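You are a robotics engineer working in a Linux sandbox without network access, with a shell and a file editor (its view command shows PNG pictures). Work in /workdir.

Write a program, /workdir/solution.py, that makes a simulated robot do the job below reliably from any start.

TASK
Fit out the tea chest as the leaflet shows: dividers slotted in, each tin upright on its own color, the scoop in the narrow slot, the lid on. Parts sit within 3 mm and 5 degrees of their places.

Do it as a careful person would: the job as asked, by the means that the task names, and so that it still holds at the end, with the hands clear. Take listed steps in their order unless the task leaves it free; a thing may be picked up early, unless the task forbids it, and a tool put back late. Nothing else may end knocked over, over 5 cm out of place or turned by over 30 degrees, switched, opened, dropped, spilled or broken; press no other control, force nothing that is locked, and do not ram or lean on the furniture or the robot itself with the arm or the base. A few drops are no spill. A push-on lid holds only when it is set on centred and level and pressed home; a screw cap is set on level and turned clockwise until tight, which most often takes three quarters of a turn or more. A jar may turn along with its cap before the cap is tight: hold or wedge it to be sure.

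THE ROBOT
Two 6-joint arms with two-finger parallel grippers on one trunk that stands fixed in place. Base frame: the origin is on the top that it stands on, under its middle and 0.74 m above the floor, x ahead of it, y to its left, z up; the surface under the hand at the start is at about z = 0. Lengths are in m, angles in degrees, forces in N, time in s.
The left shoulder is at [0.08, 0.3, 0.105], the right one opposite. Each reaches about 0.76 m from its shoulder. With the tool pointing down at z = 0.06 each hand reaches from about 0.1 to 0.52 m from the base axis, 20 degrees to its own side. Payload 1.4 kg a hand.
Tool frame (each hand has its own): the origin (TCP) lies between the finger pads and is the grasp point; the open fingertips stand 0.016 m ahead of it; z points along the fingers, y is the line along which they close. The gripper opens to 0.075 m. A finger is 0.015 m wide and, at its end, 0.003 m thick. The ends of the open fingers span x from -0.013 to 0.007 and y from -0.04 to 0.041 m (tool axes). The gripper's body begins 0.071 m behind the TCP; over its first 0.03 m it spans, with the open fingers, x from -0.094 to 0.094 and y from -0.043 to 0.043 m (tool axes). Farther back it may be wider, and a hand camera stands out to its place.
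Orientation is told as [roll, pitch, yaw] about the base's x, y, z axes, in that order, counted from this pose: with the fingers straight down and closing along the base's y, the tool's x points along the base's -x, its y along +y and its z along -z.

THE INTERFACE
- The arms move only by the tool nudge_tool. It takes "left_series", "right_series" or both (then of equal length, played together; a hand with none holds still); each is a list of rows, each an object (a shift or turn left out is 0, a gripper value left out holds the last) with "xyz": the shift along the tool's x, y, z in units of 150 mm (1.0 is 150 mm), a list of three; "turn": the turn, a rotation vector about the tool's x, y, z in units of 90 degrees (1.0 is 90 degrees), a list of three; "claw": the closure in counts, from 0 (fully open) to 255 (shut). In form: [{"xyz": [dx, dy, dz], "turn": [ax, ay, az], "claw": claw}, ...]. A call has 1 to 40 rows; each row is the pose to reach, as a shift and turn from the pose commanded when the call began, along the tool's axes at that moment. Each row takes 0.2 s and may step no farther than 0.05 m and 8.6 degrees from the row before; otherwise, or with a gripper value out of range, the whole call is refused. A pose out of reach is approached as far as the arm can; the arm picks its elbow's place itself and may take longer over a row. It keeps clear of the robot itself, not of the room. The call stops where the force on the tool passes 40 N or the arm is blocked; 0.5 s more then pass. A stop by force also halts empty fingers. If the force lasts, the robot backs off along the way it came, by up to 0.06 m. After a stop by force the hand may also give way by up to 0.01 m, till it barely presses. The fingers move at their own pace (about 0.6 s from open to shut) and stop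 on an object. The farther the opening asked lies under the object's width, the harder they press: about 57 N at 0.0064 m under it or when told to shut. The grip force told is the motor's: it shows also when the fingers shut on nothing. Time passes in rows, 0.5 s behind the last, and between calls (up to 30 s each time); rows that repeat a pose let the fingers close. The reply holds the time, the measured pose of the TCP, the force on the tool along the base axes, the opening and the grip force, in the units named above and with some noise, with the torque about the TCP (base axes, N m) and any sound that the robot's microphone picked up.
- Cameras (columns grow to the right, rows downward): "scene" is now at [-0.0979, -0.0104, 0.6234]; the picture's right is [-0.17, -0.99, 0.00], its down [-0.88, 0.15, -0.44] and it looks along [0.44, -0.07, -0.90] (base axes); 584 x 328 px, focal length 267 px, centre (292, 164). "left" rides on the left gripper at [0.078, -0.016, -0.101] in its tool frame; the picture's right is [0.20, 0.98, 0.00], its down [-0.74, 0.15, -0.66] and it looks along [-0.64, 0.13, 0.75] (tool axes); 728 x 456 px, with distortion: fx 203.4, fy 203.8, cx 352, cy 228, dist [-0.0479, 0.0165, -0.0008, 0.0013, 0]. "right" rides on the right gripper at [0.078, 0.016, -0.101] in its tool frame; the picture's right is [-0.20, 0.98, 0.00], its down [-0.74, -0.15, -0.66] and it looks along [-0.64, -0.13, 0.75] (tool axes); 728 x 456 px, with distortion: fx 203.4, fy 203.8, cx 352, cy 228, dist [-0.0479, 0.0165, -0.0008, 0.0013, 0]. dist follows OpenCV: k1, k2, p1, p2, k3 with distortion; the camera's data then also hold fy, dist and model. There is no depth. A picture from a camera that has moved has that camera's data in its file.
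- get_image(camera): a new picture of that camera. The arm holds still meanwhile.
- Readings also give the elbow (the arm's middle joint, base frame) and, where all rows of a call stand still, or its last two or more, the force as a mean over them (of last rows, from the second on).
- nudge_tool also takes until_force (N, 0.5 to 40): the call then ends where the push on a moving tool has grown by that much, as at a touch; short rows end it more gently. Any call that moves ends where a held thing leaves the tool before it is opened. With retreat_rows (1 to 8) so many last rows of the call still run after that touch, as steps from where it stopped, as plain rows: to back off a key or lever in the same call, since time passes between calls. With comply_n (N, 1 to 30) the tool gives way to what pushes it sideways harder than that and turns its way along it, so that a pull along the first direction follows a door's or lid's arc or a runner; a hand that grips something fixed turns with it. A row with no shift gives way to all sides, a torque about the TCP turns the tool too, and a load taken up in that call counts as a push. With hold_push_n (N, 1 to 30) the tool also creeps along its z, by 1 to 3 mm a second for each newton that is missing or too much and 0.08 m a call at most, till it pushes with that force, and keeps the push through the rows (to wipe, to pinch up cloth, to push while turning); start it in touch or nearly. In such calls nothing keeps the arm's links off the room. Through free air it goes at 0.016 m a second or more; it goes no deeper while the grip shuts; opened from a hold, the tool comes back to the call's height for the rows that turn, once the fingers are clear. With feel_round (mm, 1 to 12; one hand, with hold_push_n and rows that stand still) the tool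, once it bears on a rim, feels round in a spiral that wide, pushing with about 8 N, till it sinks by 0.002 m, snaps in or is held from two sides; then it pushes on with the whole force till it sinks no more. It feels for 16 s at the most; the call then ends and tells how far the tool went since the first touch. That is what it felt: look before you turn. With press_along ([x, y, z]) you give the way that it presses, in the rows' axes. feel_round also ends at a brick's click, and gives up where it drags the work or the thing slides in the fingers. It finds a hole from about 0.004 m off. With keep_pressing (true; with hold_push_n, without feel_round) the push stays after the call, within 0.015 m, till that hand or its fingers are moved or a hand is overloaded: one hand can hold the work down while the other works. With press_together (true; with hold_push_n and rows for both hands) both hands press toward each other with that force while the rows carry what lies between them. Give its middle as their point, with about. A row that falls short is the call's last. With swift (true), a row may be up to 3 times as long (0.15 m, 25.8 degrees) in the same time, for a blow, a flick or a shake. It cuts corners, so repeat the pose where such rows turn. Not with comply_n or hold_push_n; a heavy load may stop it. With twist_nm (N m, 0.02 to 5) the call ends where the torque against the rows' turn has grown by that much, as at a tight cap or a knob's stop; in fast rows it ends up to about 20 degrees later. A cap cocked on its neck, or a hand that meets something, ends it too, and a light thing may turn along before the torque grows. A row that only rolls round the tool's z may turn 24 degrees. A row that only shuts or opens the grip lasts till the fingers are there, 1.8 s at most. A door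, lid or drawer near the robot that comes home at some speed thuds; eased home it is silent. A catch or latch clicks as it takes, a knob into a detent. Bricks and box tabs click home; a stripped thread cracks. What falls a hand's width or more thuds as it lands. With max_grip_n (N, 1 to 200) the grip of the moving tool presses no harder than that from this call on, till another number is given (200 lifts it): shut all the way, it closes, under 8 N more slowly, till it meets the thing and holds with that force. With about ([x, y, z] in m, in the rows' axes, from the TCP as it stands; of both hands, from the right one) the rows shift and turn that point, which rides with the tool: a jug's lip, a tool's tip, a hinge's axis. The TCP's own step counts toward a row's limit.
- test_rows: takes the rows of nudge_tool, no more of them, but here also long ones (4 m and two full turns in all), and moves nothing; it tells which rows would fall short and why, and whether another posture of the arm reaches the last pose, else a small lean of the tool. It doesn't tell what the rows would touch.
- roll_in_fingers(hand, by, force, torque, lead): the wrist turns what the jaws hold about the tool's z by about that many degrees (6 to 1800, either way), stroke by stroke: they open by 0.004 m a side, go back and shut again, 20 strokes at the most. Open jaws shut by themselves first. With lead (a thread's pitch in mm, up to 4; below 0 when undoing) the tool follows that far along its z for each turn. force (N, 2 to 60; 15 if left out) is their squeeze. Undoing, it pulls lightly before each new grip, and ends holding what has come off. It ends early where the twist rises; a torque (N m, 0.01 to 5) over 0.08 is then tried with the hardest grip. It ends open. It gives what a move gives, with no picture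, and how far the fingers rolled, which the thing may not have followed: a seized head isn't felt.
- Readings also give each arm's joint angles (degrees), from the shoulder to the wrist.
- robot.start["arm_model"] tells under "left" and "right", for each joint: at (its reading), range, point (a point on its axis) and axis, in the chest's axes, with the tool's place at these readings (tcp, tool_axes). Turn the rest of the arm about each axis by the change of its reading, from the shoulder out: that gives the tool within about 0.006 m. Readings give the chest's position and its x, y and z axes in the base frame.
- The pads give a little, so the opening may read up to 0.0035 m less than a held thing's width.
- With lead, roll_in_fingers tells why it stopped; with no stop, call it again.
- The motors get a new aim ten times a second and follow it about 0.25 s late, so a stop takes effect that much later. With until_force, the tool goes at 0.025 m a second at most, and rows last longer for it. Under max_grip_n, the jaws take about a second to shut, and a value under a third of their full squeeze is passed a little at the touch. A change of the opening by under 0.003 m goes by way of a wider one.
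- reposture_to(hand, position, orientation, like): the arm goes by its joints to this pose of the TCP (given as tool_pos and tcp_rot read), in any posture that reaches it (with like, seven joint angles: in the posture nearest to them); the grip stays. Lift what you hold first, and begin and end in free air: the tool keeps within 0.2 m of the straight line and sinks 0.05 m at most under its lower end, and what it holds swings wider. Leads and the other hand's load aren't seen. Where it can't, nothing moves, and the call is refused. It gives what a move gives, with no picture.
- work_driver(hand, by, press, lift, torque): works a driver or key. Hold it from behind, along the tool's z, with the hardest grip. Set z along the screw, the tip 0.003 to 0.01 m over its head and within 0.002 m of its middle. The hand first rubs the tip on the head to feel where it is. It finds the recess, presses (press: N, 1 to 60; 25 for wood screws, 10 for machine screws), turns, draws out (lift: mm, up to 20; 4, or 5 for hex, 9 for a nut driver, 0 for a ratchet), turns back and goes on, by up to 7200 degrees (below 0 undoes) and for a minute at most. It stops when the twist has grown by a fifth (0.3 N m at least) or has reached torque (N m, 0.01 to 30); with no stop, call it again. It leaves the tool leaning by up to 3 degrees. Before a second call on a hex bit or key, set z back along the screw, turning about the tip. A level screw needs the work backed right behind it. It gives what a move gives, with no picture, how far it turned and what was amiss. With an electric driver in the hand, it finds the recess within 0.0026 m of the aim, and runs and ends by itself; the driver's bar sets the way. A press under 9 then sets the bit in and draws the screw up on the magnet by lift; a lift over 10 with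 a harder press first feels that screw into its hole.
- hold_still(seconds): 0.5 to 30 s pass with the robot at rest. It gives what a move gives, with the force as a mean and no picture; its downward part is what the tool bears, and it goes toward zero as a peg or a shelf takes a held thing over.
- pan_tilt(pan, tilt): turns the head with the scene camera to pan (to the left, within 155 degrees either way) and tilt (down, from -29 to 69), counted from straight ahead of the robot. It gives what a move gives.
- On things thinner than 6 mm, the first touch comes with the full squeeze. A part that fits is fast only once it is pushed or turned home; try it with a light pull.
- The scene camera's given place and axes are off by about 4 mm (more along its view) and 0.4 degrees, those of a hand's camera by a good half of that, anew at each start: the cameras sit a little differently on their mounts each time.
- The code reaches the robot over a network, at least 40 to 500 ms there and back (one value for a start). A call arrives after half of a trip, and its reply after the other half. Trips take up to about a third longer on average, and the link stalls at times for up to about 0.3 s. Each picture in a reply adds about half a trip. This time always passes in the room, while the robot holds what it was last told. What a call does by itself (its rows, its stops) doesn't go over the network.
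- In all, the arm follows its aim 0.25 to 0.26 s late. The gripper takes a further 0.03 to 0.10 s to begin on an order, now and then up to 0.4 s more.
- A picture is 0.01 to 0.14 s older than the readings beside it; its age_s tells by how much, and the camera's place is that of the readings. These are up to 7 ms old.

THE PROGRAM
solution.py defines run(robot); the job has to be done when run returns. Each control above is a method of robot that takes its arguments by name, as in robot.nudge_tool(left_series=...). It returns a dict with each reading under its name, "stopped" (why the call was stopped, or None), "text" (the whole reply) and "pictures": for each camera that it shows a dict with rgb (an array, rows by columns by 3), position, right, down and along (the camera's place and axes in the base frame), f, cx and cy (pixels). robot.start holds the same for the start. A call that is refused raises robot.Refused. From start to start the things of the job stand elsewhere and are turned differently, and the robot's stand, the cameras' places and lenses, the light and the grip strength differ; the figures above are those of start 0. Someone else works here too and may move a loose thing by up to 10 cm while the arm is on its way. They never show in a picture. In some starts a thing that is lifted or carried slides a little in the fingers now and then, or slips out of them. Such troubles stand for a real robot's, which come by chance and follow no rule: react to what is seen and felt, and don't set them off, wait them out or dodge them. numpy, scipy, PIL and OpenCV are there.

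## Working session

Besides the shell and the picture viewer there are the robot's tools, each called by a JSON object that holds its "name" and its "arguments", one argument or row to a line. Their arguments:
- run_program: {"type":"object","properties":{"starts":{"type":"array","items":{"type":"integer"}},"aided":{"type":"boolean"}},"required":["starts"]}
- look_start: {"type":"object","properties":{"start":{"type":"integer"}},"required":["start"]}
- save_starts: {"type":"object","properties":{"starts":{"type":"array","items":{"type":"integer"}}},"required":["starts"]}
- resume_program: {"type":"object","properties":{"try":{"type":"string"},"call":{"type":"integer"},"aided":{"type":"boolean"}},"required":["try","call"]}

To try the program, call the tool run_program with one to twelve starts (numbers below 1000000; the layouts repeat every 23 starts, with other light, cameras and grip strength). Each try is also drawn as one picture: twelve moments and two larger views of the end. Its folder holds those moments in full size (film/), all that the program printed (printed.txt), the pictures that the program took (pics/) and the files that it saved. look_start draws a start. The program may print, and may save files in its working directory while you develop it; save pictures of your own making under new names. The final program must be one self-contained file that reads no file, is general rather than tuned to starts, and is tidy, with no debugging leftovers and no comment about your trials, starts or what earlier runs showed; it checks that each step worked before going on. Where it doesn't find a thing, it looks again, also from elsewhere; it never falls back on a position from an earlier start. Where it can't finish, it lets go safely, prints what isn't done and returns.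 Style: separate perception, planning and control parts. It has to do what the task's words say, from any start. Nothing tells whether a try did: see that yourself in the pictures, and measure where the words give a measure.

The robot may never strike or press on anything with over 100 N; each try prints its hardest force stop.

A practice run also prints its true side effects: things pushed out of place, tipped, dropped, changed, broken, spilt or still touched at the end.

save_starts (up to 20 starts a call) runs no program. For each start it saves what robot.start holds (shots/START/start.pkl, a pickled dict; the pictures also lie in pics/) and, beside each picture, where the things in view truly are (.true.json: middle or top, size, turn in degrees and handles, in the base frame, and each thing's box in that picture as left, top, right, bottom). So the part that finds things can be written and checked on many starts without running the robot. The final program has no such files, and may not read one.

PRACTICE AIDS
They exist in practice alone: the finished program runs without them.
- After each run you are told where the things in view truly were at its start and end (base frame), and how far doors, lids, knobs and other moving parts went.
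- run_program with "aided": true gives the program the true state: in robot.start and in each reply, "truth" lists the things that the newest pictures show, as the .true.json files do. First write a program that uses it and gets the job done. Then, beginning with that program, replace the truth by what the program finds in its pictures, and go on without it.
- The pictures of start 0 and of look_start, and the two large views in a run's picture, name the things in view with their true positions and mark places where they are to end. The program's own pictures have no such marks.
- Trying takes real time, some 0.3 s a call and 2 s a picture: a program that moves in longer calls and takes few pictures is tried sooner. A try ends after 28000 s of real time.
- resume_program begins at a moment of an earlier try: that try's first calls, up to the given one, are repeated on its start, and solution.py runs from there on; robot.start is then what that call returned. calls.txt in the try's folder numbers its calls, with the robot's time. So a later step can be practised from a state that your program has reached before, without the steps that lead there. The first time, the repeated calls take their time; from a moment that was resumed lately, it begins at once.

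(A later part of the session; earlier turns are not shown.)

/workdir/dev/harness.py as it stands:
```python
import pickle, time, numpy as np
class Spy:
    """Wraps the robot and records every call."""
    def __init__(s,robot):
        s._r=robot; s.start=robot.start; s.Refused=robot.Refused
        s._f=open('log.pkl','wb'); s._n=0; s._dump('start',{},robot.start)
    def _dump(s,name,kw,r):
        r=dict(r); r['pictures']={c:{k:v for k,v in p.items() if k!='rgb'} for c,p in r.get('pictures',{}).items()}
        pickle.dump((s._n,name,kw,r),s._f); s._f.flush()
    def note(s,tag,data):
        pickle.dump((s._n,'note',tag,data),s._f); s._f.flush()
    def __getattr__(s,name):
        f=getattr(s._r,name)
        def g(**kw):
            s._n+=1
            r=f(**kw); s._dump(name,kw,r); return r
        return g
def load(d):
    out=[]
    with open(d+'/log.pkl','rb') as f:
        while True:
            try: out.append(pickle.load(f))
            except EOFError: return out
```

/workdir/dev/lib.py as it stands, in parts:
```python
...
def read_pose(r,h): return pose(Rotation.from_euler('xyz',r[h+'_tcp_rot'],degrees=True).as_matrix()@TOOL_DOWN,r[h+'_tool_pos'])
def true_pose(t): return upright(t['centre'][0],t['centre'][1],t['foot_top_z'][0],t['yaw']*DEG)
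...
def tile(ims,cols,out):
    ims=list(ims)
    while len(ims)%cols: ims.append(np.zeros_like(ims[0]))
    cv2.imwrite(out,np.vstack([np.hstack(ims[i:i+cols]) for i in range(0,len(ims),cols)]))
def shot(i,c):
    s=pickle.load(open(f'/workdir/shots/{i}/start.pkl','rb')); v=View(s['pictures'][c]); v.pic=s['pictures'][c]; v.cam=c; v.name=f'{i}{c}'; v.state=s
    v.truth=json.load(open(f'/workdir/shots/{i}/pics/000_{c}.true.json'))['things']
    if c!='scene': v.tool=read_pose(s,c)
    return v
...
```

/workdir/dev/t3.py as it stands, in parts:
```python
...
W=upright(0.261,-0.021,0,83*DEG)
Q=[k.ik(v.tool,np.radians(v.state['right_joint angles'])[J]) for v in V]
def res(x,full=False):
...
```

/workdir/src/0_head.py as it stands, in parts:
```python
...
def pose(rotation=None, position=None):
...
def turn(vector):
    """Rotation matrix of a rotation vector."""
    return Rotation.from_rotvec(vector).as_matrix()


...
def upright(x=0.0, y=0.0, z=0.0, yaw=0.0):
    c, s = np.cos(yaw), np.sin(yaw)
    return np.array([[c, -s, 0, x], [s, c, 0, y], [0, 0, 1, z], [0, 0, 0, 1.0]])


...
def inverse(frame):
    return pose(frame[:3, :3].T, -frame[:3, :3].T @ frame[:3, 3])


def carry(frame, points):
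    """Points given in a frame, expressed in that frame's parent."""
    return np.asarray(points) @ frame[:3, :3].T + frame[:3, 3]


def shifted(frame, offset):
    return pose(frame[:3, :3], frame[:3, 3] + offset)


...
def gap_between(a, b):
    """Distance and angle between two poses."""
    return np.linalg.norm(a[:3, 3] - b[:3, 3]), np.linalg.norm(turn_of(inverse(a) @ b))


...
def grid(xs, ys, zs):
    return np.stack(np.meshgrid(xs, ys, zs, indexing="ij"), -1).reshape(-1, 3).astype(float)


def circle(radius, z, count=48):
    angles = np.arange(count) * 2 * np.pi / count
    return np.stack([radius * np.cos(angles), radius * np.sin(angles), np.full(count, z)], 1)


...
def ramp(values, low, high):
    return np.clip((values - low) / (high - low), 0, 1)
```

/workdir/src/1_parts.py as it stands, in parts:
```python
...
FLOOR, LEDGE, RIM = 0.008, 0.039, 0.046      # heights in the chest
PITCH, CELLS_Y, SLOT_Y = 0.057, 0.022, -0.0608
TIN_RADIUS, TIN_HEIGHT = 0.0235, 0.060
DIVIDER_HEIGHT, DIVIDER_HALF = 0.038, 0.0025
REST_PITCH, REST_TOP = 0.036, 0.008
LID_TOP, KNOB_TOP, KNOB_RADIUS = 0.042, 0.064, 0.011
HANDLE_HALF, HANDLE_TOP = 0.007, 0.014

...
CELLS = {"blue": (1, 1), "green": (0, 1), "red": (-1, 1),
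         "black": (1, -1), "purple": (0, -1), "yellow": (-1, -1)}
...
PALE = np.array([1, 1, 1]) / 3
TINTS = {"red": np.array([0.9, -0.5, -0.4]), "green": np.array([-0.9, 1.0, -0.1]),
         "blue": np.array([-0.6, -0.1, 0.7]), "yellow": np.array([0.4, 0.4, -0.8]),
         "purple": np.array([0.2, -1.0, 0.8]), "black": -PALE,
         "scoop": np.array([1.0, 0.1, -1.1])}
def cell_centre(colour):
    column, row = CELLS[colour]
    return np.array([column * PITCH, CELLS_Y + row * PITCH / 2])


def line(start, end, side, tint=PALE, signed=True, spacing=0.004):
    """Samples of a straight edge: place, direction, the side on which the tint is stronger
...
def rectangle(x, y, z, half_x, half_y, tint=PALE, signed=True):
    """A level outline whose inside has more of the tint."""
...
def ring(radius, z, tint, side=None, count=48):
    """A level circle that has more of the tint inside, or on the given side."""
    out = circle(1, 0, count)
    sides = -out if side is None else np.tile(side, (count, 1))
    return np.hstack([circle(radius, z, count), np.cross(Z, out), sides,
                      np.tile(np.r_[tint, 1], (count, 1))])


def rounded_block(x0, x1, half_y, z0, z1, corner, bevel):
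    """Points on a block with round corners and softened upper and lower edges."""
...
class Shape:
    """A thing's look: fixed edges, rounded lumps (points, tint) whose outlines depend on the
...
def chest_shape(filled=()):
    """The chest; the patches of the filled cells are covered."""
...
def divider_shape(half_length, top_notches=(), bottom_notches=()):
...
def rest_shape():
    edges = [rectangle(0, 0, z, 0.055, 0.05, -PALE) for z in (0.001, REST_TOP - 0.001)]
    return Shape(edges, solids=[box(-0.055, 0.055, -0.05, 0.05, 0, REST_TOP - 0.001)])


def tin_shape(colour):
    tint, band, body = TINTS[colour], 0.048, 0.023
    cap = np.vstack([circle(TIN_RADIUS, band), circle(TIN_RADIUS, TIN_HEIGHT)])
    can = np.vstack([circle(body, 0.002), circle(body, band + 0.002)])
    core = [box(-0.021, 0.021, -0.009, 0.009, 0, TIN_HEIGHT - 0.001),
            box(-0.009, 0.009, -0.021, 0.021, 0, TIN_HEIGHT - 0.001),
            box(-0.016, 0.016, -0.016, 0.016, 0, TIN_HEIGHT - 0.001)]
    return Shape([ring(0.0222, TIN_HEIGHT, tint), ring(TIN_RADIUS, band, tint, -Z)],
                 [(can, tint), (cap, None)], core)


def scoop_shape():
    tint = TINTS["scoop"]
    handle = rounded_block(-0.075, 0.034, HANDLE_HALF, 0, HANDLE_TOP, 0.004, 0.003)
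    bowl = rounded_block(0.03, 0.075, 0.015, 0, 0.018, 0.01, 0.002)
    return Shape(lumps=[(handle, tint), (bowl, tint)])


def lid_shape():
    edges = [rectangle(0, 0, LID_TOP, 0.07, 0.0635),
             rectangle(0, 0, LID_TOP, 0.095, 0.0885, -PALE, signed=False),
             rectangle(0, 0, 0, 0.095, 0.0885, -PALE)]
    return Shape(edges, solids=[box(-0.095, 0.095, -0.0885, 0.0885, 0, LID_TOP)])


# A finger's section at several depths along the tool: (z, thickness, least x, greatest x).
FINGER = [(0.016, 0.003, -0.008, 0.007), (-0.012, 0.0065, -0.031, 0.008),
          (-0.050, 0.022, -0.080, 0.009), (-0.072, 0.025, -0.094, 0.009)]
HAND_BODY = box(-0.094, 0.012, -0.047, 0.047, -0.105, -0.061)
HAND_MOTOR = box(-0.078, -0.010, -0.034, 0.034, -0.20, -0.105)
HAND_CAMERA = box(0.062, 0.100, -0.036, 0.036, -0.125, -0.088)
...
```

View /workdir/view/d.png

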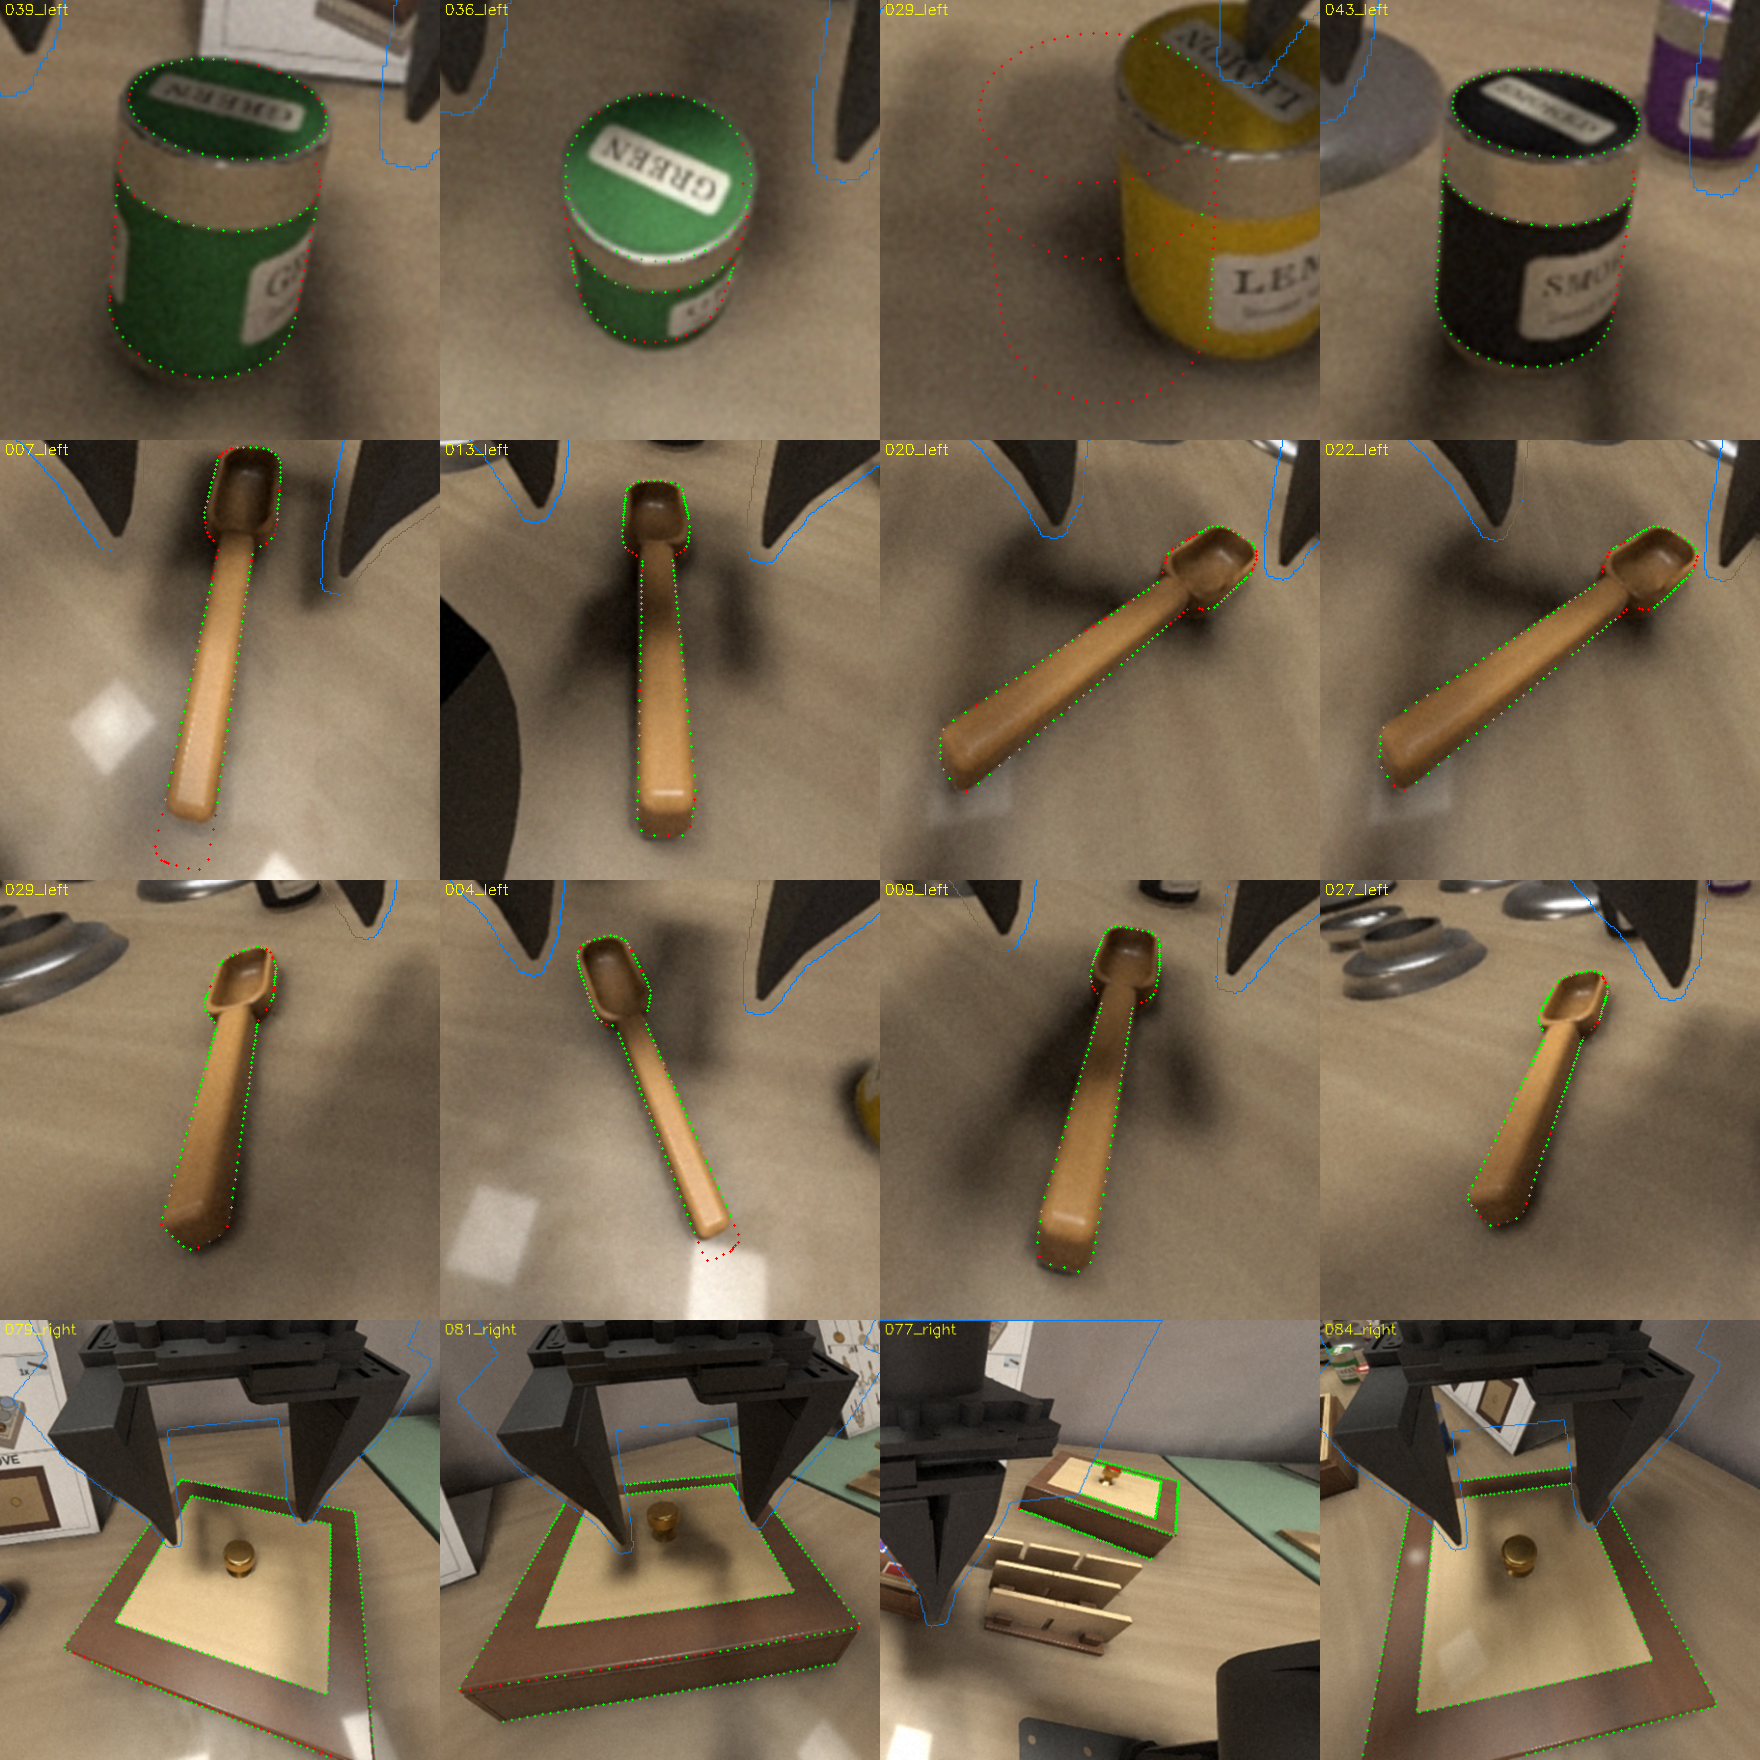

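```bash
cd /workdir && python - <<'EOF'
import numpy as np
c=np.array([78,16,-101.])
E=np.array([[[-45.7, 38.35, -44.92], [-9.38, 38.35, 18.48]], [[9.54, 41.54, -12.14], [9.54, 59.06, -54.96]], [[9.54, 39.48, 5.94], [9.54, 42.2, -9.57]], [[-41.42, -36.65, -36.76], [-6.22, -36.65, 11.08]], [[9.54, -37.75, 5.65], [9.54, -40.42, -9.2]], [[9.54, -40.18, -12.35], [9.54, -57.4, -54.27]], [[-43.46, 33.98, -54.73], [-43.46, -6.11, -54.9]]])
for e,(ax,val) in zip(E,[(1,37.9),(0,7),(0,7),(1,-37.1),(0,7),(0,7),(0,-60)]):
    print(np.round([c+(p-c)*(val-c[ax])/(p[ax]-c[ax]) for p in e],1).tolist())
EOF
```

```text
[[-43.2, 37.9, -46.0], [-7.6, 37.9, 16.1]]
[[7.0, 42.5, -8.8], [7.0, 60.7, -53.3]]
[[7.0, 40.4, 9.9], [7.0, 43.2, -6.2]]
[[-42.4, -37.1, -36.2], [-6.9, -37.1, 12.0]]
[[7.0, -39.7, 9.6], [7.0, -42.5, -5.8]]
[[7.0, -42.3, -9.1], [7.0, -60.1, -52.5]]
[[-60.0, 36.4, -48.4], [-60.0, -9.1, -48.6]]
```

```bash
cd /workdir && python - <<'EOF'
import sys; sys.path.insert(0,'/workdir/dev')
from harness import load
L=load('/workdir/runs/007_start8')
for n,name,kw,r in L:
    if name=='nudge_tool':
        for h in ('left','right'):
            s=kw.get(h+'_series')
            if s and 'claw' in s[0]: print(n,h,s[0]['claw'],r[h+'_width'],r[h+'_grip_force'],r['time_s'])
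    if name=='reposture_to': print(n,name,r['time_s'])
print([ (k,v) for k,v in L[0][3]['pictures']['left'].items()])
print([ (k,v) for k,v in L[0][3]['pictures']['scene'].items()])
print(L[0][3]['head pan, tilt'])
EOF
python - <<'EOF'
import re
p='/workdir/src/1_parts.py'; s=open(p).read()
s=s.replace("LID_TOP, KNOB_TOP, KNOB_RADIUS = 0.042, 0.064, 0.011\nHANDLE_HALF, HANDLE_TOP = 0.007, 0.014","LID_TOP, KNOB_TOP, KNOB_RADIUS = 0.0415, 0.064, 0.011\nHANDLE_HALF, HANDLE_TOP = 0.0065, 0.016")
s=s.replace("tint, band, body = TINTS[colour], 0.048, 0.023","tint, band, body = TINTS[colour], 0.044, 0.0233")
s=s.replace("circle(body, 0.002), circle(body, band + 0.002)","circle(body, 0.0034), circle(body, band + 0.002)")
s=s.replace("ring(0.0222, TIN_HEIGHT, tint)","ring(0.0223, TIN_HEIGHT, tint)")
s=s.replace("""    edges = [rectangle(0, 0, LID_TOP, 0.07, 0.0635),
             rectangle(0, 0, LID_TOP, 0.095, 0.0885, -PALE, signed=False),
             rectangle(0, 0, 0, 0.095, 0.0885, -PALE)]
    return Shape(edges, solids=[box(-0.095, 0.095, -0.0885, 0.0885, 0, LID_TOP)])""","""    edges = [rectangle(0, 0, LID_TOP, 0.0713, 0.0648),
             rectangle(0, 0, 0.04, 0.095, 0.0885, -PALE, signed=False),
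             rectangle(0, 0, 0, 0.095, 0.0885, -PALE)]
    return Shape(edges, solids=[box(-0.095, 0.095, -0.0885, 0.0885, 0, 0.04)])""")
s=s.replace("bowl = rounded_block(0.03,","bowl = rounded_block(0.028,")
i=s.index("# A finger's section")
hand=s[i:]; s=s[:i]
hand=hand.replace("(-0.012, 0.0065, -0.031, 0.008)","(-0.010, 0.0058, -0.027, 0.008)").replace("(-0.050, 0.022, -0.080, 0.009)","(-0.050, 0.023, -0.062, 0.009)").replace("-0.105, -0.061)","-0.105, -0.065)")
hand+='''

def finger_shape(side):
    """The outline of the open fingers as the camera of that hand sees it."""
    lines = [([-0.0432, 0.0376, -0.046], [-0.0076, 0.0376, 0.016], Y),
             ([-0.0424, -0.0374, -0.0362], [-0.0069, -0.0374, 0.012], -Y),
             ([-0.002, 0.0277, -0.0706], [-0.002, 0.0013, -0.0706], -Z)]
    for s in (-1, 1):
        lines += [([0.007, s * 0.0424, -0.009], [0.007, s * 0.0604, -0.053], -s * Y),
                  ([0.007, s * 0.04, 0.0098], [0.007, s * 0.04285, -0.006], -s * Y)]
    mirror = np.array([1, -side, 1])
    return Shape([line(mirror * a, mirror * b, mirror * dark, -PALE, spacing=0.002) for a, b, dark in lines])
'''
open(p,'w').write(s+hand)
EOF
cat > /workdir/src/3_planning.py <<'EOF'

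# ======================================================================================
# Planning
# ======================================================================================

Leg = namedtuple("Leg", "side grip start end")
Grasp = namedtuple("Grasp", "cost tool")


class Linkage:
    """Kinematics of the left (side 1) or right (side -1) arm.  Its joints are the swing, the
    shoulder, the elbow, and the wrist's pitch, yaw and roll; arrays hold one posture a row."""

    UPPER, FORE, CRANK, LINK = 0.264, 0.25224, 13.76 * DEG, 0.074
    TIP = np.array([0.044, 0, 0.1664])
    LOW, HIGH = np.radians([[-135, -80, 28, -88, -88, -118], [135, 110, 165, 88, 88, 118]])

    def __init__(self, side):
        self.side = side
        self.base = np.array([0.06, 0.3 * side, 0.105])
        self.parked = np.radians([120 * side, 20, 60, 72, 0, 0])

    def skeleton(self, joints):
        """The places of shoulder, elbow, wrist and the hand's root."""
        swing, shoulder, elbow, pitch = joints.T[:4, :, None]
        out = np.cos(swing) * X + np.sin(swing) * Y
        places = [self.base + 0.02 * out]
        for length, angle in ((self.UPPER, shoulder), (self.FORE, shoulder + elbow - self.CRANK),
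                              (self.LINK, shoulder + elbow + pitch)):
            places.append(places[-1] + length * (np.sin(angle) * out + np.cos(angle) * Z))
        return places

    def tools(self, joints):
        wrist = np.column_stack([joints[:, 1:4].sum(1), joints[:, 4:]])
        rotation = (Rotation.from_euler("z", joints[:, :1]) * Rotation.from_euler("YXZ", wrist)).as_matrix()
        tools = np.tile(np.eye(4), (len(joints), 1, 1))
        tools[:, :3, :3] = rotation
        tools[:, :3, 3] = self.skeleton(joints)[3] + rotation @ self.TIP
        return tools

    def postures(self, tools):
        root = tools[:, :3, 3] - tools[:, :3, :3] @ self.TIP - self.base
        swing = np.arctan2(root[:, 1], root[:, 0])
        wrist = turn(-swing[:, None] * Z) @ tools[:, :3, :3]
        slope = np.arctan2(wrist[:, 0, 2], wrist[:, 2, 2]) % (2 * np.pi)
        out = np.hypot(root[:, 0], root[:, 1]) - 0.02 - self.LINK * np.sin(slope)
        up = root[:, 2] - self.LINK * np.cos(slope)
        bend = np.arccos(np.clip((out ** 2 + up ** 2 - self.UPPER ** 2 - self.FORE ** 2)
                                 / (2 * self.UPPER * self.FORE), -1, 1))
        shoulder = np.arctan2(out, up) - np.arctan2(self.FORE * np.sin(bend),
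                                                    self.UPPER + self.FORE * np.cos(bend))
        elbow = bend + self.CRANK
        return np.column_stack([swing, shoulder, elbow, slope - shoulder - elbow,
                                -np.arcsin(np.clip(wrist[:, 1, 2], -1, 1)),
                                np.arctan2(wrist[:, 1, 0], wrist[:, 1, 1])])

    def tool(self, joints):
        return self.tools(joints[None])[0]

    def posture(self, tool):
        return self.postures(tool[None])[0]

    def leeway(self, joints):
        """How far the joints stay from the ends of their ranges."""
        return np.minimum(joints - self.LOW, self.HIGH - joints).min(-1)

    def raised(self, joints, height):
        """The posture with the tool that much higher, pitched outward if it has to be."""
        tools = np.tile(shifted(self.tool(joints), height * Z), (20, 1, 1))
        axis = np.sin(joints[0]) * X - np.cos(joints[0]) * Y
        tools[:, :3, :3] = turn(np.arange(20)[:, None] * 3 * DEG * axis) @ tools[:, :3, :3]
        options = self.postures(tools)
        fine = self.leeway(options) > min(5 * DEG, self.leeway(joints) - DEG)
        return options[fine.argmax()] if fine.any() else joints - [0, height / 0.5, 0, 0, 0, 0]


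def distance_to(obstacles, points):
    """How far points are from the nearest block (up to 0.1).  An obstacle is a pose with blocks."""
    flat = points.reshape(-1, 3)
    result = np.full(len(flat), 0.1)
    for frame, blocks in obstacles:
        local = carry(inverse(frame), flat)
        near = np.flatnonzero(((local > (blocks[:, :3] - blocks[:, 3:6]).min(0) - 0.07)
                               & (local < (blocks[:, :3] + blocks[:, 3:6]).max(0) + 0.07)).all(1))
        excess = np.abs(local[near, None] - blocks[:, :3]) - blocks[:, 3:6]
        flank = excess[..., :2] + blocks[:, 6:]
        flank = np.linalg.norm(np.maximum(flank, 0), axis=-1) + np.minimum(flank.max(-1), 0) - blocks[:, 6]
        gap = np.hypot(np.maximum(flank, 0), np.maximum(excess[..., 2], 0))
        gap += np.minimum(np.maximum(flank, excess[..., 2]), 0)
        result[near] = np.minimum(result[near], gap.min(1))
    return result.reshape(points.shape[:-1])


def spread_over(tools, points):
    """Points of the tool frame at each of several tool poses."""
    return points @ tools[:, :3, :3].transpose(0, 2, 1) + tools[:, None, :3, 3]


def arm_balls(linkage, joints):
    """Points along the upper arm, and along the forearm and wrist."""
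    shoulder, elbow, wrist, root = (place[:, None] for place in linkage.skeleton(joints))
    shares = np.linspace(0, 1, 9)[:, None]
    return shoulder + shares * (elbow - shoulder), np.hstack([elbow + shares * (wrist - elbow), root])


def clearances(linkage, joints, opening, obstacles, load=None):
    """For each posture, the free room round the fingers and round the rest of the arm.  A load
    (points in the tool frame) counts with the fingers."""
    tools = linkage.tools(joints)
    obstacles = obstacles + TRUNK
    fingers = finger_points(opening)
    fingers = spread_over(tools, fingers if load is None else np.vstack([fingers, load]))
    body = spread_over(tools, HAND_POINTS)
    upper, fore = arm_balls(linkage, joints)
    to_upper = np.linalg.norm(body[:, :, None] - upper[:, None], axis=-1).min((1, 2)) - ARM_RADIUS
    return distance_to(obstacles, fingers).min(1), np.min(
        [distance_to(obstacles, body).min(1), body[..., 2].min(1), to_upper,
         distance_to(obstacles, fore).min(1) - ARM_RADIUS], 0)


def grasp_options(linkage, frame, turns, grips, opening, rise, obstacles):
    """For each grip, the cheapest way to hold a part at a pose and to come and go from above.
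    The part looks the same after each of the turns.  A way that can't be taken costs infinity."""
    tools = np.array([frame @ upright(yaw=yaw) for yaw in turns])[:, None] @ grips
    low = tools.reshape(-1, 4, 4)
    high = low.copy()
    high[:, 2, 3] += rise
    joints = linkage.postures(np.vstack([low, high])).reshape(2, -1, 6)
    leeway = linkage.leeway(joints).min(0)
    cost = np.full(len(low), np.inf)
    fine = np.flatnonzero(leeway > 2.5 * DEG)
    if len(fine):
        fingers, body = (room.reshape(2, -1).min(0) for room in
                         clearances(linkage, joints[:, fine].reshape(-1, 6), opening, obstacles))
        cost[fine] = np.where((fingers < 0.0005) | (body < 0.003), np.inf,
                              4 * ramp(leeway[fine], 11 * DEG, 2.5 * DEG) ** 2
                              + 4 * ramp(fingers, 0.009, 0) ** 2 + 5 * ramp(body, 0.03, 0) ** 2
                              + 0.1 * joints[0, fine, 5] ** 2 + 0.5 * joints[0, fine, 4] ** 2
                              + ramp(joints[0, fine, 2], 60 * DEG, 30 * DEG))
    cost = cost.reshape(len(turns), len(grips))
    return [Grasp(cost[best, i], tools[best, i]) for i, best in enumerate(cost.argmin(0))]


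class Planner:
    """Chooses arms, grips and paths among the things of a workplace."""

    def __init__(self, workplace):
        self.workplace = workplace
        self.linkages = {side: Linkage(side) for side in (1, -1)}

    def table_options(self, side, part, frame, grips=None):
        """The ways to take a part from, or set it down at, a place outside the chest."""
        return grasp_options(self.linkages[side], frame, part.turns, part.grips if grips is None else grips,
                             part.opening, PICK_RISE, self.workplace.obstacles(part))

    def seat_options(self, side, part, grips=None):
        """The ways to set a part into its place in the chest."""
        return grasp_options(self.linkages[side], self.workplace.chest.pose @ part.seat, part.turns,
                             part.grips if grips is None else grips, part.width + RELEASE,
                             part.depth + 0.012, self.workplace.obstacles(part))

    @staticmethod
    def best_leg(part, starts, ends, end):
        cost, side, i = min((starts[side][i].cost + ends[side][i].cost + part.grip_costs[i], side, i)
                            for side in starts for i in range(len(part.grips)))
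        return cost, Leg(side, part.grips[i], starts[side][i].tool, end)

    def next_leg(self, part, free_spots):
        """The next move of a part: to the chest (its end is then None), or first to one of the
        free spots on the table, to be taken anew.  Gives None if there is no way."""
        starts = {side: self.table_options(side, part, part.pose) for side in self.linkages}
        ends = {side: self.seat_options(side, part) for side in self.linkages}
        least, leg = self.best_leg(part, starts, ends, None)
        if least > RELAY_COST:
            for spot in free_spots():
                here = {side: self.table_options(side, part, spot) for side in self.linkages}
                first, candidate = self.best_leg(part, starts, here, spot)
                cost = first + self.best_leg(part, here, ends, None)[0] + RELAY_COST
                if cost < least:
                    least, leg = cost, candidate
        return leg if np.isfinite(least) else None

    def path(self, side, start, goal, opening, load=None, skip=None):
        """Postures that lead from start to goal, no higher than it takes to stay clear."""
        linkage, obstacles = self.linkages[side], self.workplace.obstacles(skip) + CLUTTER
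        best = -np.inf, None
        for height, arch in ((0, 0), (0.025, 0), (0.05, 0), (0.05, 8), (0.08, 0), (0.08, 10),
                             (0.12, 10), (0.12, 22), (0.16, 30)):
            a, b = (linkage.raised(end, height) if height else end for end in (start, goal))
            lift = np.array([0, -arch * DEG, 0, 0, 0, 0])
            joints = paced(linkage, [start, a, 0.75 * a + 0.25 * b + lift, 0.25 * a + 0.75 * b + lift, b, goal],
                           0.012)
            room = np.minimum(*clearances(linkage, joints, opening, obstacles, load))
            places = linkage.tools(joints)[:, :3, 3]
            wanted = np.min([room[end] - 0.002 + 0.3 * np.linalg.norm(places - places[end], axis=1)
                             for end in (0, -1)], 0)
            merit = (room - np.minimum(wanted, 0.022)).min() - (linkage.leeway(joints).min() < 0)
            best = max(best, (merit, joints), key=lambda option: option[0])
            if merit >= 0:
                break
        return best[1]


def paced(linkage, postures, stride):
    """Postures along a chain of postures, a stride apart or less, that start and end gently."""
    postures = np.asarray(postures)
    marks = np.linspace(0, len(postures) - 1, max(80, 4 * len(postures)))
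    dense = np.column_stack([np.interp(marks, np.arange(len(postures)), joint) for joint in postures.T])
    travel = np.linalg.norm(np.diff(linkage.tools(dense)[:, :3, 3], axis=0), axis=1) / stride
    change = np.diff(dense, axis=0)
    turning = np.abs(np.column_stack([change[:, 0], change[:, 1:4].sum(1), change[:, 4:]])).sum(1) / (8 * DEG)
    effort = np.r_[0, np.cumsum(np.max([travel, turning, np.abs(change).max(1) / (8 * DEG)], 0) + 1e-9)]
    steps = np.r_[0, 0.5, np.ones(max(0, int(np.ceil(effort[-1] - 1)))), 0.5]
    shares = np.cumsum(steps) / steps.sum()
    return np.column_stack([np.interp(shares * effort[-1], effort, joint) for joint in dense.T])
EOF
cat >> /workdir/src/1_parts.py <<'EOF'


def finger_points(opening):
    depths = [0.016, 0.012, 0.008, 0.004, 0, -0.005, -0.01, -0.016, -0.023, -0.031, -0.04, -0.05, -0.06]
    table = np.array(FINGER[::-1])
    points = []
    for z in depths:
        thick, x0, x1 = (np.interp(z, table[:, 0], column) for column in table.T[1:])
        ys = np.outer([-1, 1], [opening / 2, opening / 2 + thick]).ravel()
        points.append(grid(np.linspace(x0, x1, 4), ys, [z]))
    return np.vstack(points)


def hull_points(solid, spacing):
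    """Points on the faces of a box."""
    points = grid(*[np.linspace(a, b, int(np.ceil((b - a) / spacing)) + 1) for a, b in solid.T])
    return points[np.isclose(points[:, None], solid).any((1, 2))]


HAND_POINTS = np.vstack([hull_points(solid, 0.04) for solid in (HAND_BODY, HAND_MOTOR, HAND_CAMERA)])
ARM_RADIUS = 0.035


def block(solid, rounding=0.0):
    """A box with rounded upright edges, as middle, half sizes and that radius."""
    return np.r_[solid.mean(0), np.ptp(solid, axis=0) / 2, rounding]


def post(radius, z0, z1):
    return block(box(-radius, radius, -radius, radius, z0, z1), radius)


TRUNK = [(upright(), np.array([post(0.025, 0, 0.7), post(0.045, 0, 0.05)]))] + [
    (upright(0.06, y), np.array([post(0.042, 0, 0.14), block(box(-0.036, 0.036, -0.1, 0.1, -0.01, 0.004))]))
    for y in (-0.3, 0.3)]
CLUTTER = [(upright(), np.array([block(box(-1, 1, -1.5, 1.5, -0.1, 0.02))]))]
EOF
cat > /workdir/src/1b_things.py <<'EOF'

# ======================================================================================
# The things of the job
# ======================================================================================

PICK_RISE = 0.04      # a hand looks at a part from this far above its grip
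RELEASE = 0.005       # the fingers open by this much to let go in the chest
RELAY_COST = 2.5


class Thing:
    """Something on the table.  What stands in it (parts with their seats) moves along with it."""

    def __init__(self, name, shape, pattern, blocks, turns=(0,)):
        self.name, self.shape, self.pattern = name, shape, pattern
        self.blocks, self.turns = np.array(blocks), np.array(turns)
        self.pose = None
        self.contents = {}

    def move_to(self, frame):
        self.pose = frame
        for part, seat in self.contents.items():
            part.pose = frame @ seat

    def outline(self):
        """Points on the thing's surface."""
        points = []
        for row in self.blocks:
            if row[6]:
                points += [circle(row[6], z, 12) + row[:3] for z in (-row[5], 0, row[5])]
            else:
                points.append(hull_points(np.array([row[:3] - row[3:6], row[:3] + row[3:6]]), 0.02))
        return np.vstack(points)


class Part(Thing):
    """A thing that goes into the chest.  It sinks by depth into its seat there; the fingers
    come to it with the given opening and find it that wide."""

    def __init__(self, name, shape, pattern, blocks, turns, grips, width, opening, seat, depth):
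        super().__init__(name, shape, pattern, blocks, turns)
        self.grips = np.array([tool for tool, _ in grips])
        self.grip_costs = [cost for _, cost in grips]
        self.width, self.opening, self.seat, self.depth = width, opening, seat, depth


def grips_at(x, z, yaws, tilts):
    """Tool poses with their costs.  The middle of the fingers' last 16 mm is at (x, 0, z); the
    hand's camera is toward the yaw, and the hand leans toward its camera by the tilt."""
    return [(upright(x, 0, z, yaw * DEG) @ pose(turn(tilt * DEG * Y) @ np.diag([1.0, -1, -1]))
             @ pose(position=-0.008 * Z), (tilt / (24 if tilt > 0 else 16)) ** 2)
            for yaw in yaws for tilt in tilts]


def divider(name, half_length, grip_x, seat, **notches):
    shape = divider_shape(half_length, **notches)
    blocks = [block(box(-half_length, half_length, -DIVIDER_HALF, DIVIDER_HALF, 0, DIVIDER_HEIGHT))]
    grips = grips_at(grip_x, DIVIDER_HEIGHT - 0.009, [0], range(-24, 37, 6))
    return Part(name, shape, None, blocks, (0, np.pi), grips, 2 * DIVIDER_HALF, 0.028, seat, RIM - FLOOR)


def tin(colour):
    grips = grips_at(0, TIN_HEIGHT - 0.01, [0], range(-12, 49, 6))
    return Part(colour + " tin", tin_shape(colour), None, [post(TIN_RADIUS, 0, TIN_HEIGHT)],
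                np.radians(range(0, 360, 12)), grips, 2 * TIN_RADIUS, 0.068,
                upright(*cell_centre(colour), FLOOR), RIM - FLOOR)


def scoop():
    blocks = [block(box(-0.075, 0.03, -HANDLE_HALF, HANDLE_HALF, 0, HANDLE_TOP)),
              block(box(0.028, 0.075, -0.015, 0.015, 0, 0.018))]
    return Part("scoop", scoop_shape(), None, blocks, (0,), grips_at(0, 0.011, [0, 180], range(-12, 31, 6)),
                2 * HANDLE_HALF, 0.036, upright(0, SLOT_Y, FLOOR), RIM - FLOOR)


def lid():
    blocks = [block(box(-0.095, 0.095, -0.0885, 0.0885, 0, LID_TOP)), post(KNOB_RADIUS, LID_TOP, KNOB_TOP)]
    grips = grips_at(0, KNOB_TOP - 0.009, range(0, 180, 30), range(-8, 33, 8))
    return Part("lid", lid_shape(), None, blocks, (0, np.pi), grips, 2 * KNOB_RADIUS, 0.05,
                upright(0, 0, LEDGE), FLOOR + TIN_HEIGHT - LEDGE)


class Workplace:
    """All things, as far as their places are known."""

    def __init__(self):
        chest = chest_shape()
        self.chest = Thing("chest", chest, None, [block(solid) for solid in chest.solids])
        self.rest = Thing("divider rest", rest_shape(), None, [block(box(-0.055, 0.055, -0.05, 0.05, 0, 0.02))])
        self.dividers = [divider("long divider", 0.086, 0, upright(0, CELLS_Y, FLOOR),
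                                 top_notches=(-PITCH / 2, PITCH / 2))]
        self.dividers += [divider(f"{order} short divider", 0.0575, -0.024,
                                  upright(s * PITCH / 2, CELLS_Y, FLOOR, np.pi / 2), bottom_notches=(0,))
                          for order, s in (("first", -1), ("second", 1))]
        self.rest.contents = {part: upright(0, (1 - i) * REST_PITCH, REST_TOP)
                              for i, part in enumerate(self.dividers)}
        self.tins = [tin(colour) for colour in CELLS]
        self.scoop, self.lid = scoop(), lid()
        self.parts = self.dividers + self.tins + [self.scoop, self.lid]
        self.leaflets = []

    def obstacles(self, skip=None):
        things = [self.chest, self.rest, *self.parts, *self.leaflets]
        return [(thing.pose, thing.blocks) for thing in things if thing is not skip and thing.pose is not None]


def leaflet():
    steps = [block(box(0.5 * z, 0.19, -0.21, 0.21, z, z + 0.03)) for z in np.arange(0, 0.26, 0.03)]
    return Thing("leaflet", None, None, steps)
EOF
cd /workdir && cat >> dev/lib.py <<'EOF'
def all_things(i):
    out=[]
    for c in ('scene','left','right'):
        for t in json.load(open(f'/workdir/shots/{i}/pics/000_{c}.true.json'))['things']:
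            if not any(u['name']==t['name'] and u['centre']==t['centre'] for u in out): out.append(t)
    return out
def fill_truth(w,things):
    names={'tea chest':w.chest,'tea scoop':w.scoop,'tea chest lid':w.lid}
    for t in w.tins: names[t.name.replace(' tin',' tea tin')]=t
    for t in things:
        if t['name'] in names: names[t['name']].move_to(true_pose(t))
        if t['name']=='long divider': w.rest.move_to(true_pose(t)@inverse(upright(0,REST_PITCH,REST_TOP)))
        if t['name']=='leaflet' and abs(t['centre'][1])<0.4 and not w.leaflets:
            l=leaflet(); l.pose=upright(t['centre'][0]-0.0965,t['centre'][1]); w.leaflets.append(l)
EOF
cat > dev/t7.py <<'EOF'
from lib import *
import time
s=shot(8,'scene').state
for h,side in(('left',1),('right',-1)):
    k=Linkage(side); T=read_pose(s,h); q=k.posture(T); print(np.degrees(q),s[h+'_joint angles'],gap_between(k.tool(q),T),k.skeleton(q[None])[1],s[h+'_elbow'])
for i in (map(int,sys.argv[1:]) if len(sys.argv)>1 else range(23)):
    w=Workplace(); th=all_things(i); fill_truth(w,th)
    if not w.leaflets:
        y=[t['centre'][1] for t in th if t['name']=='small tier']; l=leaflet(); l.pose=upright(.52,(y[0]-.51) if y else .1); w.leaflets.append(l)
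    other=[(true_pose(t),np.array([post(t['size'][0]/2,0,.04)])) for t in th if 'tier' in t['name']]
    p=Planner(w); line_=[]; t0=time.time()
    for part in w.parts:
        def spots():
            out=[]
            if part in w.dividers: return out
            pts=part.outline(); ob=w.obstacles(part)+TRUNK+other
            for x,y,_ in grid(np.arange(.12,.47,.05),np.arange(-.3,.31,.05),[0]):
                for yaw in ([0] if part in w.tins else np.radians(range(0,360 if part is w.scoop else 180,45))):
                    T=upright(x,y,0,yaw)
                    if distance_to(ob,carry(T,pts)).min()>.015: out.append(T)
            return out[::max(1,len(out)//40)]
        txt=part.name[:3]+':'
        for _ in range(3):
            leg=p.next_leg(part,spots)
            if leg is None: txt+='NONE!!!'; break
            c0=p.table_options(leg.side,part,part.pose,leg.grip[None])[0].cost
            c1=(p.seat_options(leg.side,part,leg.grip[None]) if leg.end is None else p.table_options(leg.side,part,leg.end,leg.grip[None]))[0].cost
            k=[np.allclose(g,leg.grip) for g in part.grips].index(True); tilt=np.degrees(np.arcsin(-leg.grip[2,0]))
            txt+=f"{'L' if leg.side>0 else 'R'}{tilt:.0f}({c0:.1f},{c1:.1f})"
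            if leg.end is None: break
            part.pose=leg.end
        w.rest.contents.pop(part,None); w.chest.contents[part]=part.seat; w.chest.move_to(w.chest.pose); line_.append(txt)
    print(i,f'{time.time()-t0:.0f}s',' '.join(line_),flush=True)
EOF
python dev/t7.py
```

```text
1 reposture_to 1.1
2 reposture_to 2.1
47 left 0 0.075 0.1 48.8
49 right 0 0.075 0.0 50.6
51 left 64 0.056 0.0 52.5
53 right 64 0.056 0.1 54.5
55 left 128 0.037 0.2 56.4
57 right 128 0.037 0.0 58.4
59 left 191 0.019 0.1 60.4
61 right 191 0.019 0.1 62.3
63 left 255 0.0 39.2 64.3
65 right 255 0.0 39.5 66.3
67 left 0 0.075 0.1 68.2
[('position', array([0.3206, 0.2799, 0.2308])), ('right', array([-0.2125,  0.9771, -0.0098])), ('down', array([0.7318, 0.1658, 0.6611])), ('along', array([ 0.6475,  0.1333, -0.7503])), ('f', 203.4), ('cx', 352.0), ('cy', 228.0), ('fy', 203.8), ('dist', array([-0.0479,  0.0165, -0.0008,  0.0013,  0.    ])), ('model', 'radial'), ('age_s', 0.111)]
[('position', array([-8.880e-02,  2.000e-04,  6.317e-01])), ('right', array([ 0.0021, -1.    ,  0.    ])), ('down', array([-0.8342, -0.0017, -0.5514])), ('along', array([ 0.5514,  0.0011, -0.8342])), ('f', 257.4), ('cx', 292.0), ('cy', 164.0), ('age_s', 0.12)]
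[0.1, 56.5]
[-0.236 24.763 73.094 81.637  0.494 -0.736] [0.3, 24.8, 0.0, 73.0, 81.7, 89.5, 0.8] (np.float64(8.326672684688674e-17), np.float64(1.4573580837789877e-16)) [[0.191 0.299 0.345]] [0.191, 0.2989, 0.345]
[ 0.246 24.892 72.718 81.985 -0.395  0.646] [0.2, 24.9, 0.0, 72.8, 81.9, 89.6, 0.6] (np.float64(2.7755575615628914e-17), np.float64(1.2231093694743263e-16)) [[ 0.191 -0.299  0.344]] [0.1911, -0.2991, 0.3451]
0 15s lon:R-0(0.1,0.1) fir:R-0(0.0,0.0) sec:R-0(0.2,0.0) blu:L12(0.0,1.6) gre:R-0(0.2,1.3) red:R-0(0.2,1.3) bla:R-0(0.3,1.2) pur:R-0(0.0,1.3) yel:L6(0.0,0.0)R-0(0.0,1.3) sco:R6(0.0,2.6) lid:R8(0.0,0.0)
1 13s lon:L-0(0.0,0.0) fir:L-0(0.0,0.1) sec:L-0(0.0,0.1) blu:L-0(0.0,1.3) gre:L6(0.1,1.5) red:L12(0.1,1.8) bla:L-0(0.1,1.2) pur:L-0(0.0,1.3) yel:L42(0.7,3.0) sco:L-0(0.3,2.2) lid:R16(0.0,0.1)L16(0.0,0.0)
2 9s lon:R-0(0.1,0.0) fir:R-0(0.0,0.1) sec:R-0(0.0,0.2) blu:L42(0.0,1.0) gre:R-0(0.0,1.2) red:R-0(0.0,1.2) bla:R-0(0.0,1.3) pur:R6(0.0,1.6) yel:R12(0.1,2.0) sco:R-0(0.0,0.2)R-0(0.2,2.2) lid:R8(0.2,0.0)
3 22s lon:R-0(0.2,0.1) fir:R-0(0.1,0.0) sec:R-0(0.1,0.0) blu:R-0(0.0,1.2) gre:R6(0.1,1.4) red:R-0(0.1,1.3) bla:R-0(0.0,1.2) pur:R18(0.2,1.9) yel:L6(0.0,0.0)R-0(0.0,1.3) sco:R-0(0.4,2.3) lid:R16(0.0,0.0)
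4 9s lon:L12(0.4,0.1) fir:L24(0.2,0.2) sec:L24(0.2,0.2) blu:L6(0.0,1.6) gre:L36(0.0,1.2) red:L-0(0.0,1.2) bla:R18(0.0,1.7) pur:L-0(0.0,1.4) yel:L-0(0.0,1.4) sco:L-0(0.1,2.2) lid:R32(0.1,0.0)
5 5s lon:R-0(0.1,0.1) fir:R6(0.1,0.0) sec:R-0(0.1,0.0) blu:R12(0.1,1.6) gre:L12(0.0,1.8) red:L12(0.0,1.8) bla:L-0(0.1,1.2) pur:L-0(0.0,1.4) yel:L12(0.1,1.8) sco:L-0(0.0,0.2)L-0(0.2,2.2) lid:R8(0.0,0.1)
6 12s lon:R-0(0.0,0.1) fir:R-0(0.0,0.0) sec:R-0(0.0,0.0) blu:R-0(0.0,1.2) gre:L36(0.0,1.2) red:R12(0.0,1.8) bla:R-0(0.0,1.2) pur:R12(0.0,1.8) yel:L18(0.0,1.9) sco:L18(0.5,0.1)R-0(0.1,2.2) lid:R16(0.1,0.1)
7 4s lon:L6(0.0,0.1) fir:L6(0.0,0.0) sec:L6(0.0,0.0) blu:L12(0.0,1.8) gre:L-0(0.0,1.3) red:L-0(0.2,1.3) bla:L-0(0.0,1.2) pur:L-0(0.7,1.4) yel:L-0(0.0,1.3) sco:L-0(0.1,2.2) lid:R24(0.0,0.1)
8 6s lon:R-0(0.1,0.0) fir:R-0(0.1,0.1) sec:R-0(0.0,0.1) blu:R6(0.5,1.4) gre:L-0(0.0,1.4) red:L6(0.1,1.5) bla:L-0(0.0,1.3) pur:L6(0.0,1.6) yel:L12(0.1,1.8) sco:L-12(2.0,0.3)R-0(0.0,2.2) lid:R8(0.0,0.0)
9 10s lon:L6(0.4,0.0) fir:L6(0.1,0.0) sec:L-0(0.1,0.1) blu:L12(0.0,1.7) gre:L-0(0.0,1.2) red:L-0(0.0,1.3) bla:L42(0.7,2.7) pur:L-0(0.0,1.4) yel:L-0(0.0,1.3) sco:L-0(0.2,2.2) lid:R32(0.0,0.1)
10 4s lon:R-6(0.1,0.3) fir:R12(0.1,0.2) sec:R12(0.1,0.0) blu:L12(0.2,1.6) gre:L18(0.0,1.9) red:L6(0.0,1.5) bla:L-0(0.0,1.3) pur:L-0(0.2,1.3) yel:L-0(0.0,1.4) sco:L-0(0.3,2.2) lid:R24(0.1,0.0)
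11 15s lon:R6(0.1,0.1) fir:R6(0.1,0.0) sec:R12(0.2,0.1) blu:L6(0.0,1.4) gre:L12(0.1,1.7) red:L12(0.1,2.0) bla:L12(0.0,1.6) pur:L12(0.0,2.0) yel:L24(0.0,1.8) sco:L-0(0.2,0.0)R12(0.0,4.7) lid:R16(0.0,0.0)
12 10s lon:L12(0.1,0.0) fir:L12(0.1,0.1) sec:L12(0.1,0.2) blu:L-0(0.0,1.3) gre:L30(0.0,1.6) red:L-0(0.0,1.2) bla:L-0(0.2,1.3) pur:L-0(0.0,1.5) yel:L12(0.0,1.9) sco:L-0(0.0,0.3)L-0(0.1,2.2) lid:L24(0.0,0.0)
13 26s lon:R-0(0.1,0.1) fir:R-0(0.1,0.0) sec:R-0(0.0,0.0) blu:R-0(0.0,1.2) gre:R36(0.0,1.5) red:R6(0.1,1.6) bla:L48(0.0,0.0)R-0(0.0,1.2) pur:R24(0.1,1.8) yel:R-0(0.0,1.2) sco:R-0(0.2,2.2) lid:R8(0.0,0.0)
14 3s lon:R-0(0.1,0.0) fir:R-0(0.0,0.1) sec:R-0(0.0,0.1) blu:R-0(0.0,1.2) gre:R18(0.0,1.9) red:R-0(0.2,1.5) bla:R-0(0.0,1.3) pur:R-0(0.1,1.3) yel:R12(0.0,1.9) sco:R-0(0.3,2.1) lid:R16(0.1,0.0)
15 20s lon:R-0(0.1,0.0) fir:R-0(0.1,0.1) sec:R-0(0.0,0.1) blu:R-0(0.0,1.2) gre:L36(0.0,1.2) red:L36(0.0,1.1) bla:R-0(0.0,1.3) pur:R-0(0.0,1.5) yel:R6(0.0,1.7) sco:L6(0.0,0.0)R-0(0.0,2.1) lid:R8(0.3,0.1)
16 10s lon:L24(0.6,0.1) fir:L24(0.7,0.2) sec:L24(0.4,0.2) blu:L6(0.0,1.4) gre:L18(0.0,1.9) red:L-6(2.1,1.5) bla:L6(0.0,1.7) pur:L-0(0.0,1.4) yel:L-0(0.0,1.4) sco:L-0(0.2,2.2) lid:R24(0.2,0.5)
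17 5s lon:R-0(0.1,0.1) fir:R-0(0.1,0.0) sec:R-0(0.0,0.0) blu:L-0(0.0,1.4) gre:L12(0.0,1.8) red:L12(0.0,1.8) bla:L-0(0.1,1.2) pur:L12(0.0,1.8) yel:R6(0.0,1.6) sco:L-0(0.0,0.2)L-0(0.2,2.2) lid:R8(0.0,0.0)
18 5s lon:R12(0.1,0.0) fir:L18(0.2,0.0) sec:L18(0.4,0.0) blu:R12(0.0,1.6) gre:L18(0.0,1.9) red:L12(0.0,2.0) bla:L12(0.0,1.8) pur:L6(0.0,1.9) yel:L6(0.0,1.7) sco:L-0(0.0,0.2)L-0(0.1,2.2) lid:R16(0.1,0.0)
19 39s lon:R-0(0.2,0.0) fir:R-0(0.0,0.1) sec:R-0(0.0,0.1) blu:R30(0.0,1.6) gre:R-0(0.1,1.2) red:R18(0.0,2.0) bla:L30(0.0,1.4) pur:R-0(0.0,1.2) yel:L36(0.5,2.0) sco:R-0(0.2,2.2) lid:R8(0.0,0.0)
20 22s lon:R-6(0.1,0.0) fir:R-0(0.1,0.1) sec:R-0(0.0,0.1) blu:R-0(0.0,1.2) gre:R36(2.0,2.4) red:R6(0.0,2.1) bla:R-0(0.0,1.3) pur:R-6(0.0,1.7) yel:R-6(0.3,4.5) sco:R-0(0.2,2.2) lid:R24(0.0,0.5)
21 4s lon:R12(0.2,0.0) fir:R-6(0.1,0.8) sec:R6(0.1,0.2) blu:L-0(0.0,1.2) gre:L-0(0.0,1.2) red:L-0(0.0,1.2) bla:L-0(0.7,1.2) pur:L-0(0.1,1.3) yel:L-0(0.2,1.2) sco:L-0(0.0,2.3) lid:R16(0.0,0.0)
22 16s lon:R-0(0.0,0.0) fir:R-0(0.0,0.2) sec:R-0(0.0,0.2) blu:R12(0.0,1.7) gre:R30(0.0,1.7) red:R-6(2.3,1.5) bla:R-0(0.1,1.4) pur:R-0(0.0,1.6) yel:R-0(0.0,1.6) sco:R-0(0.1,2.2) lid:R8(0.0,0.0)
```

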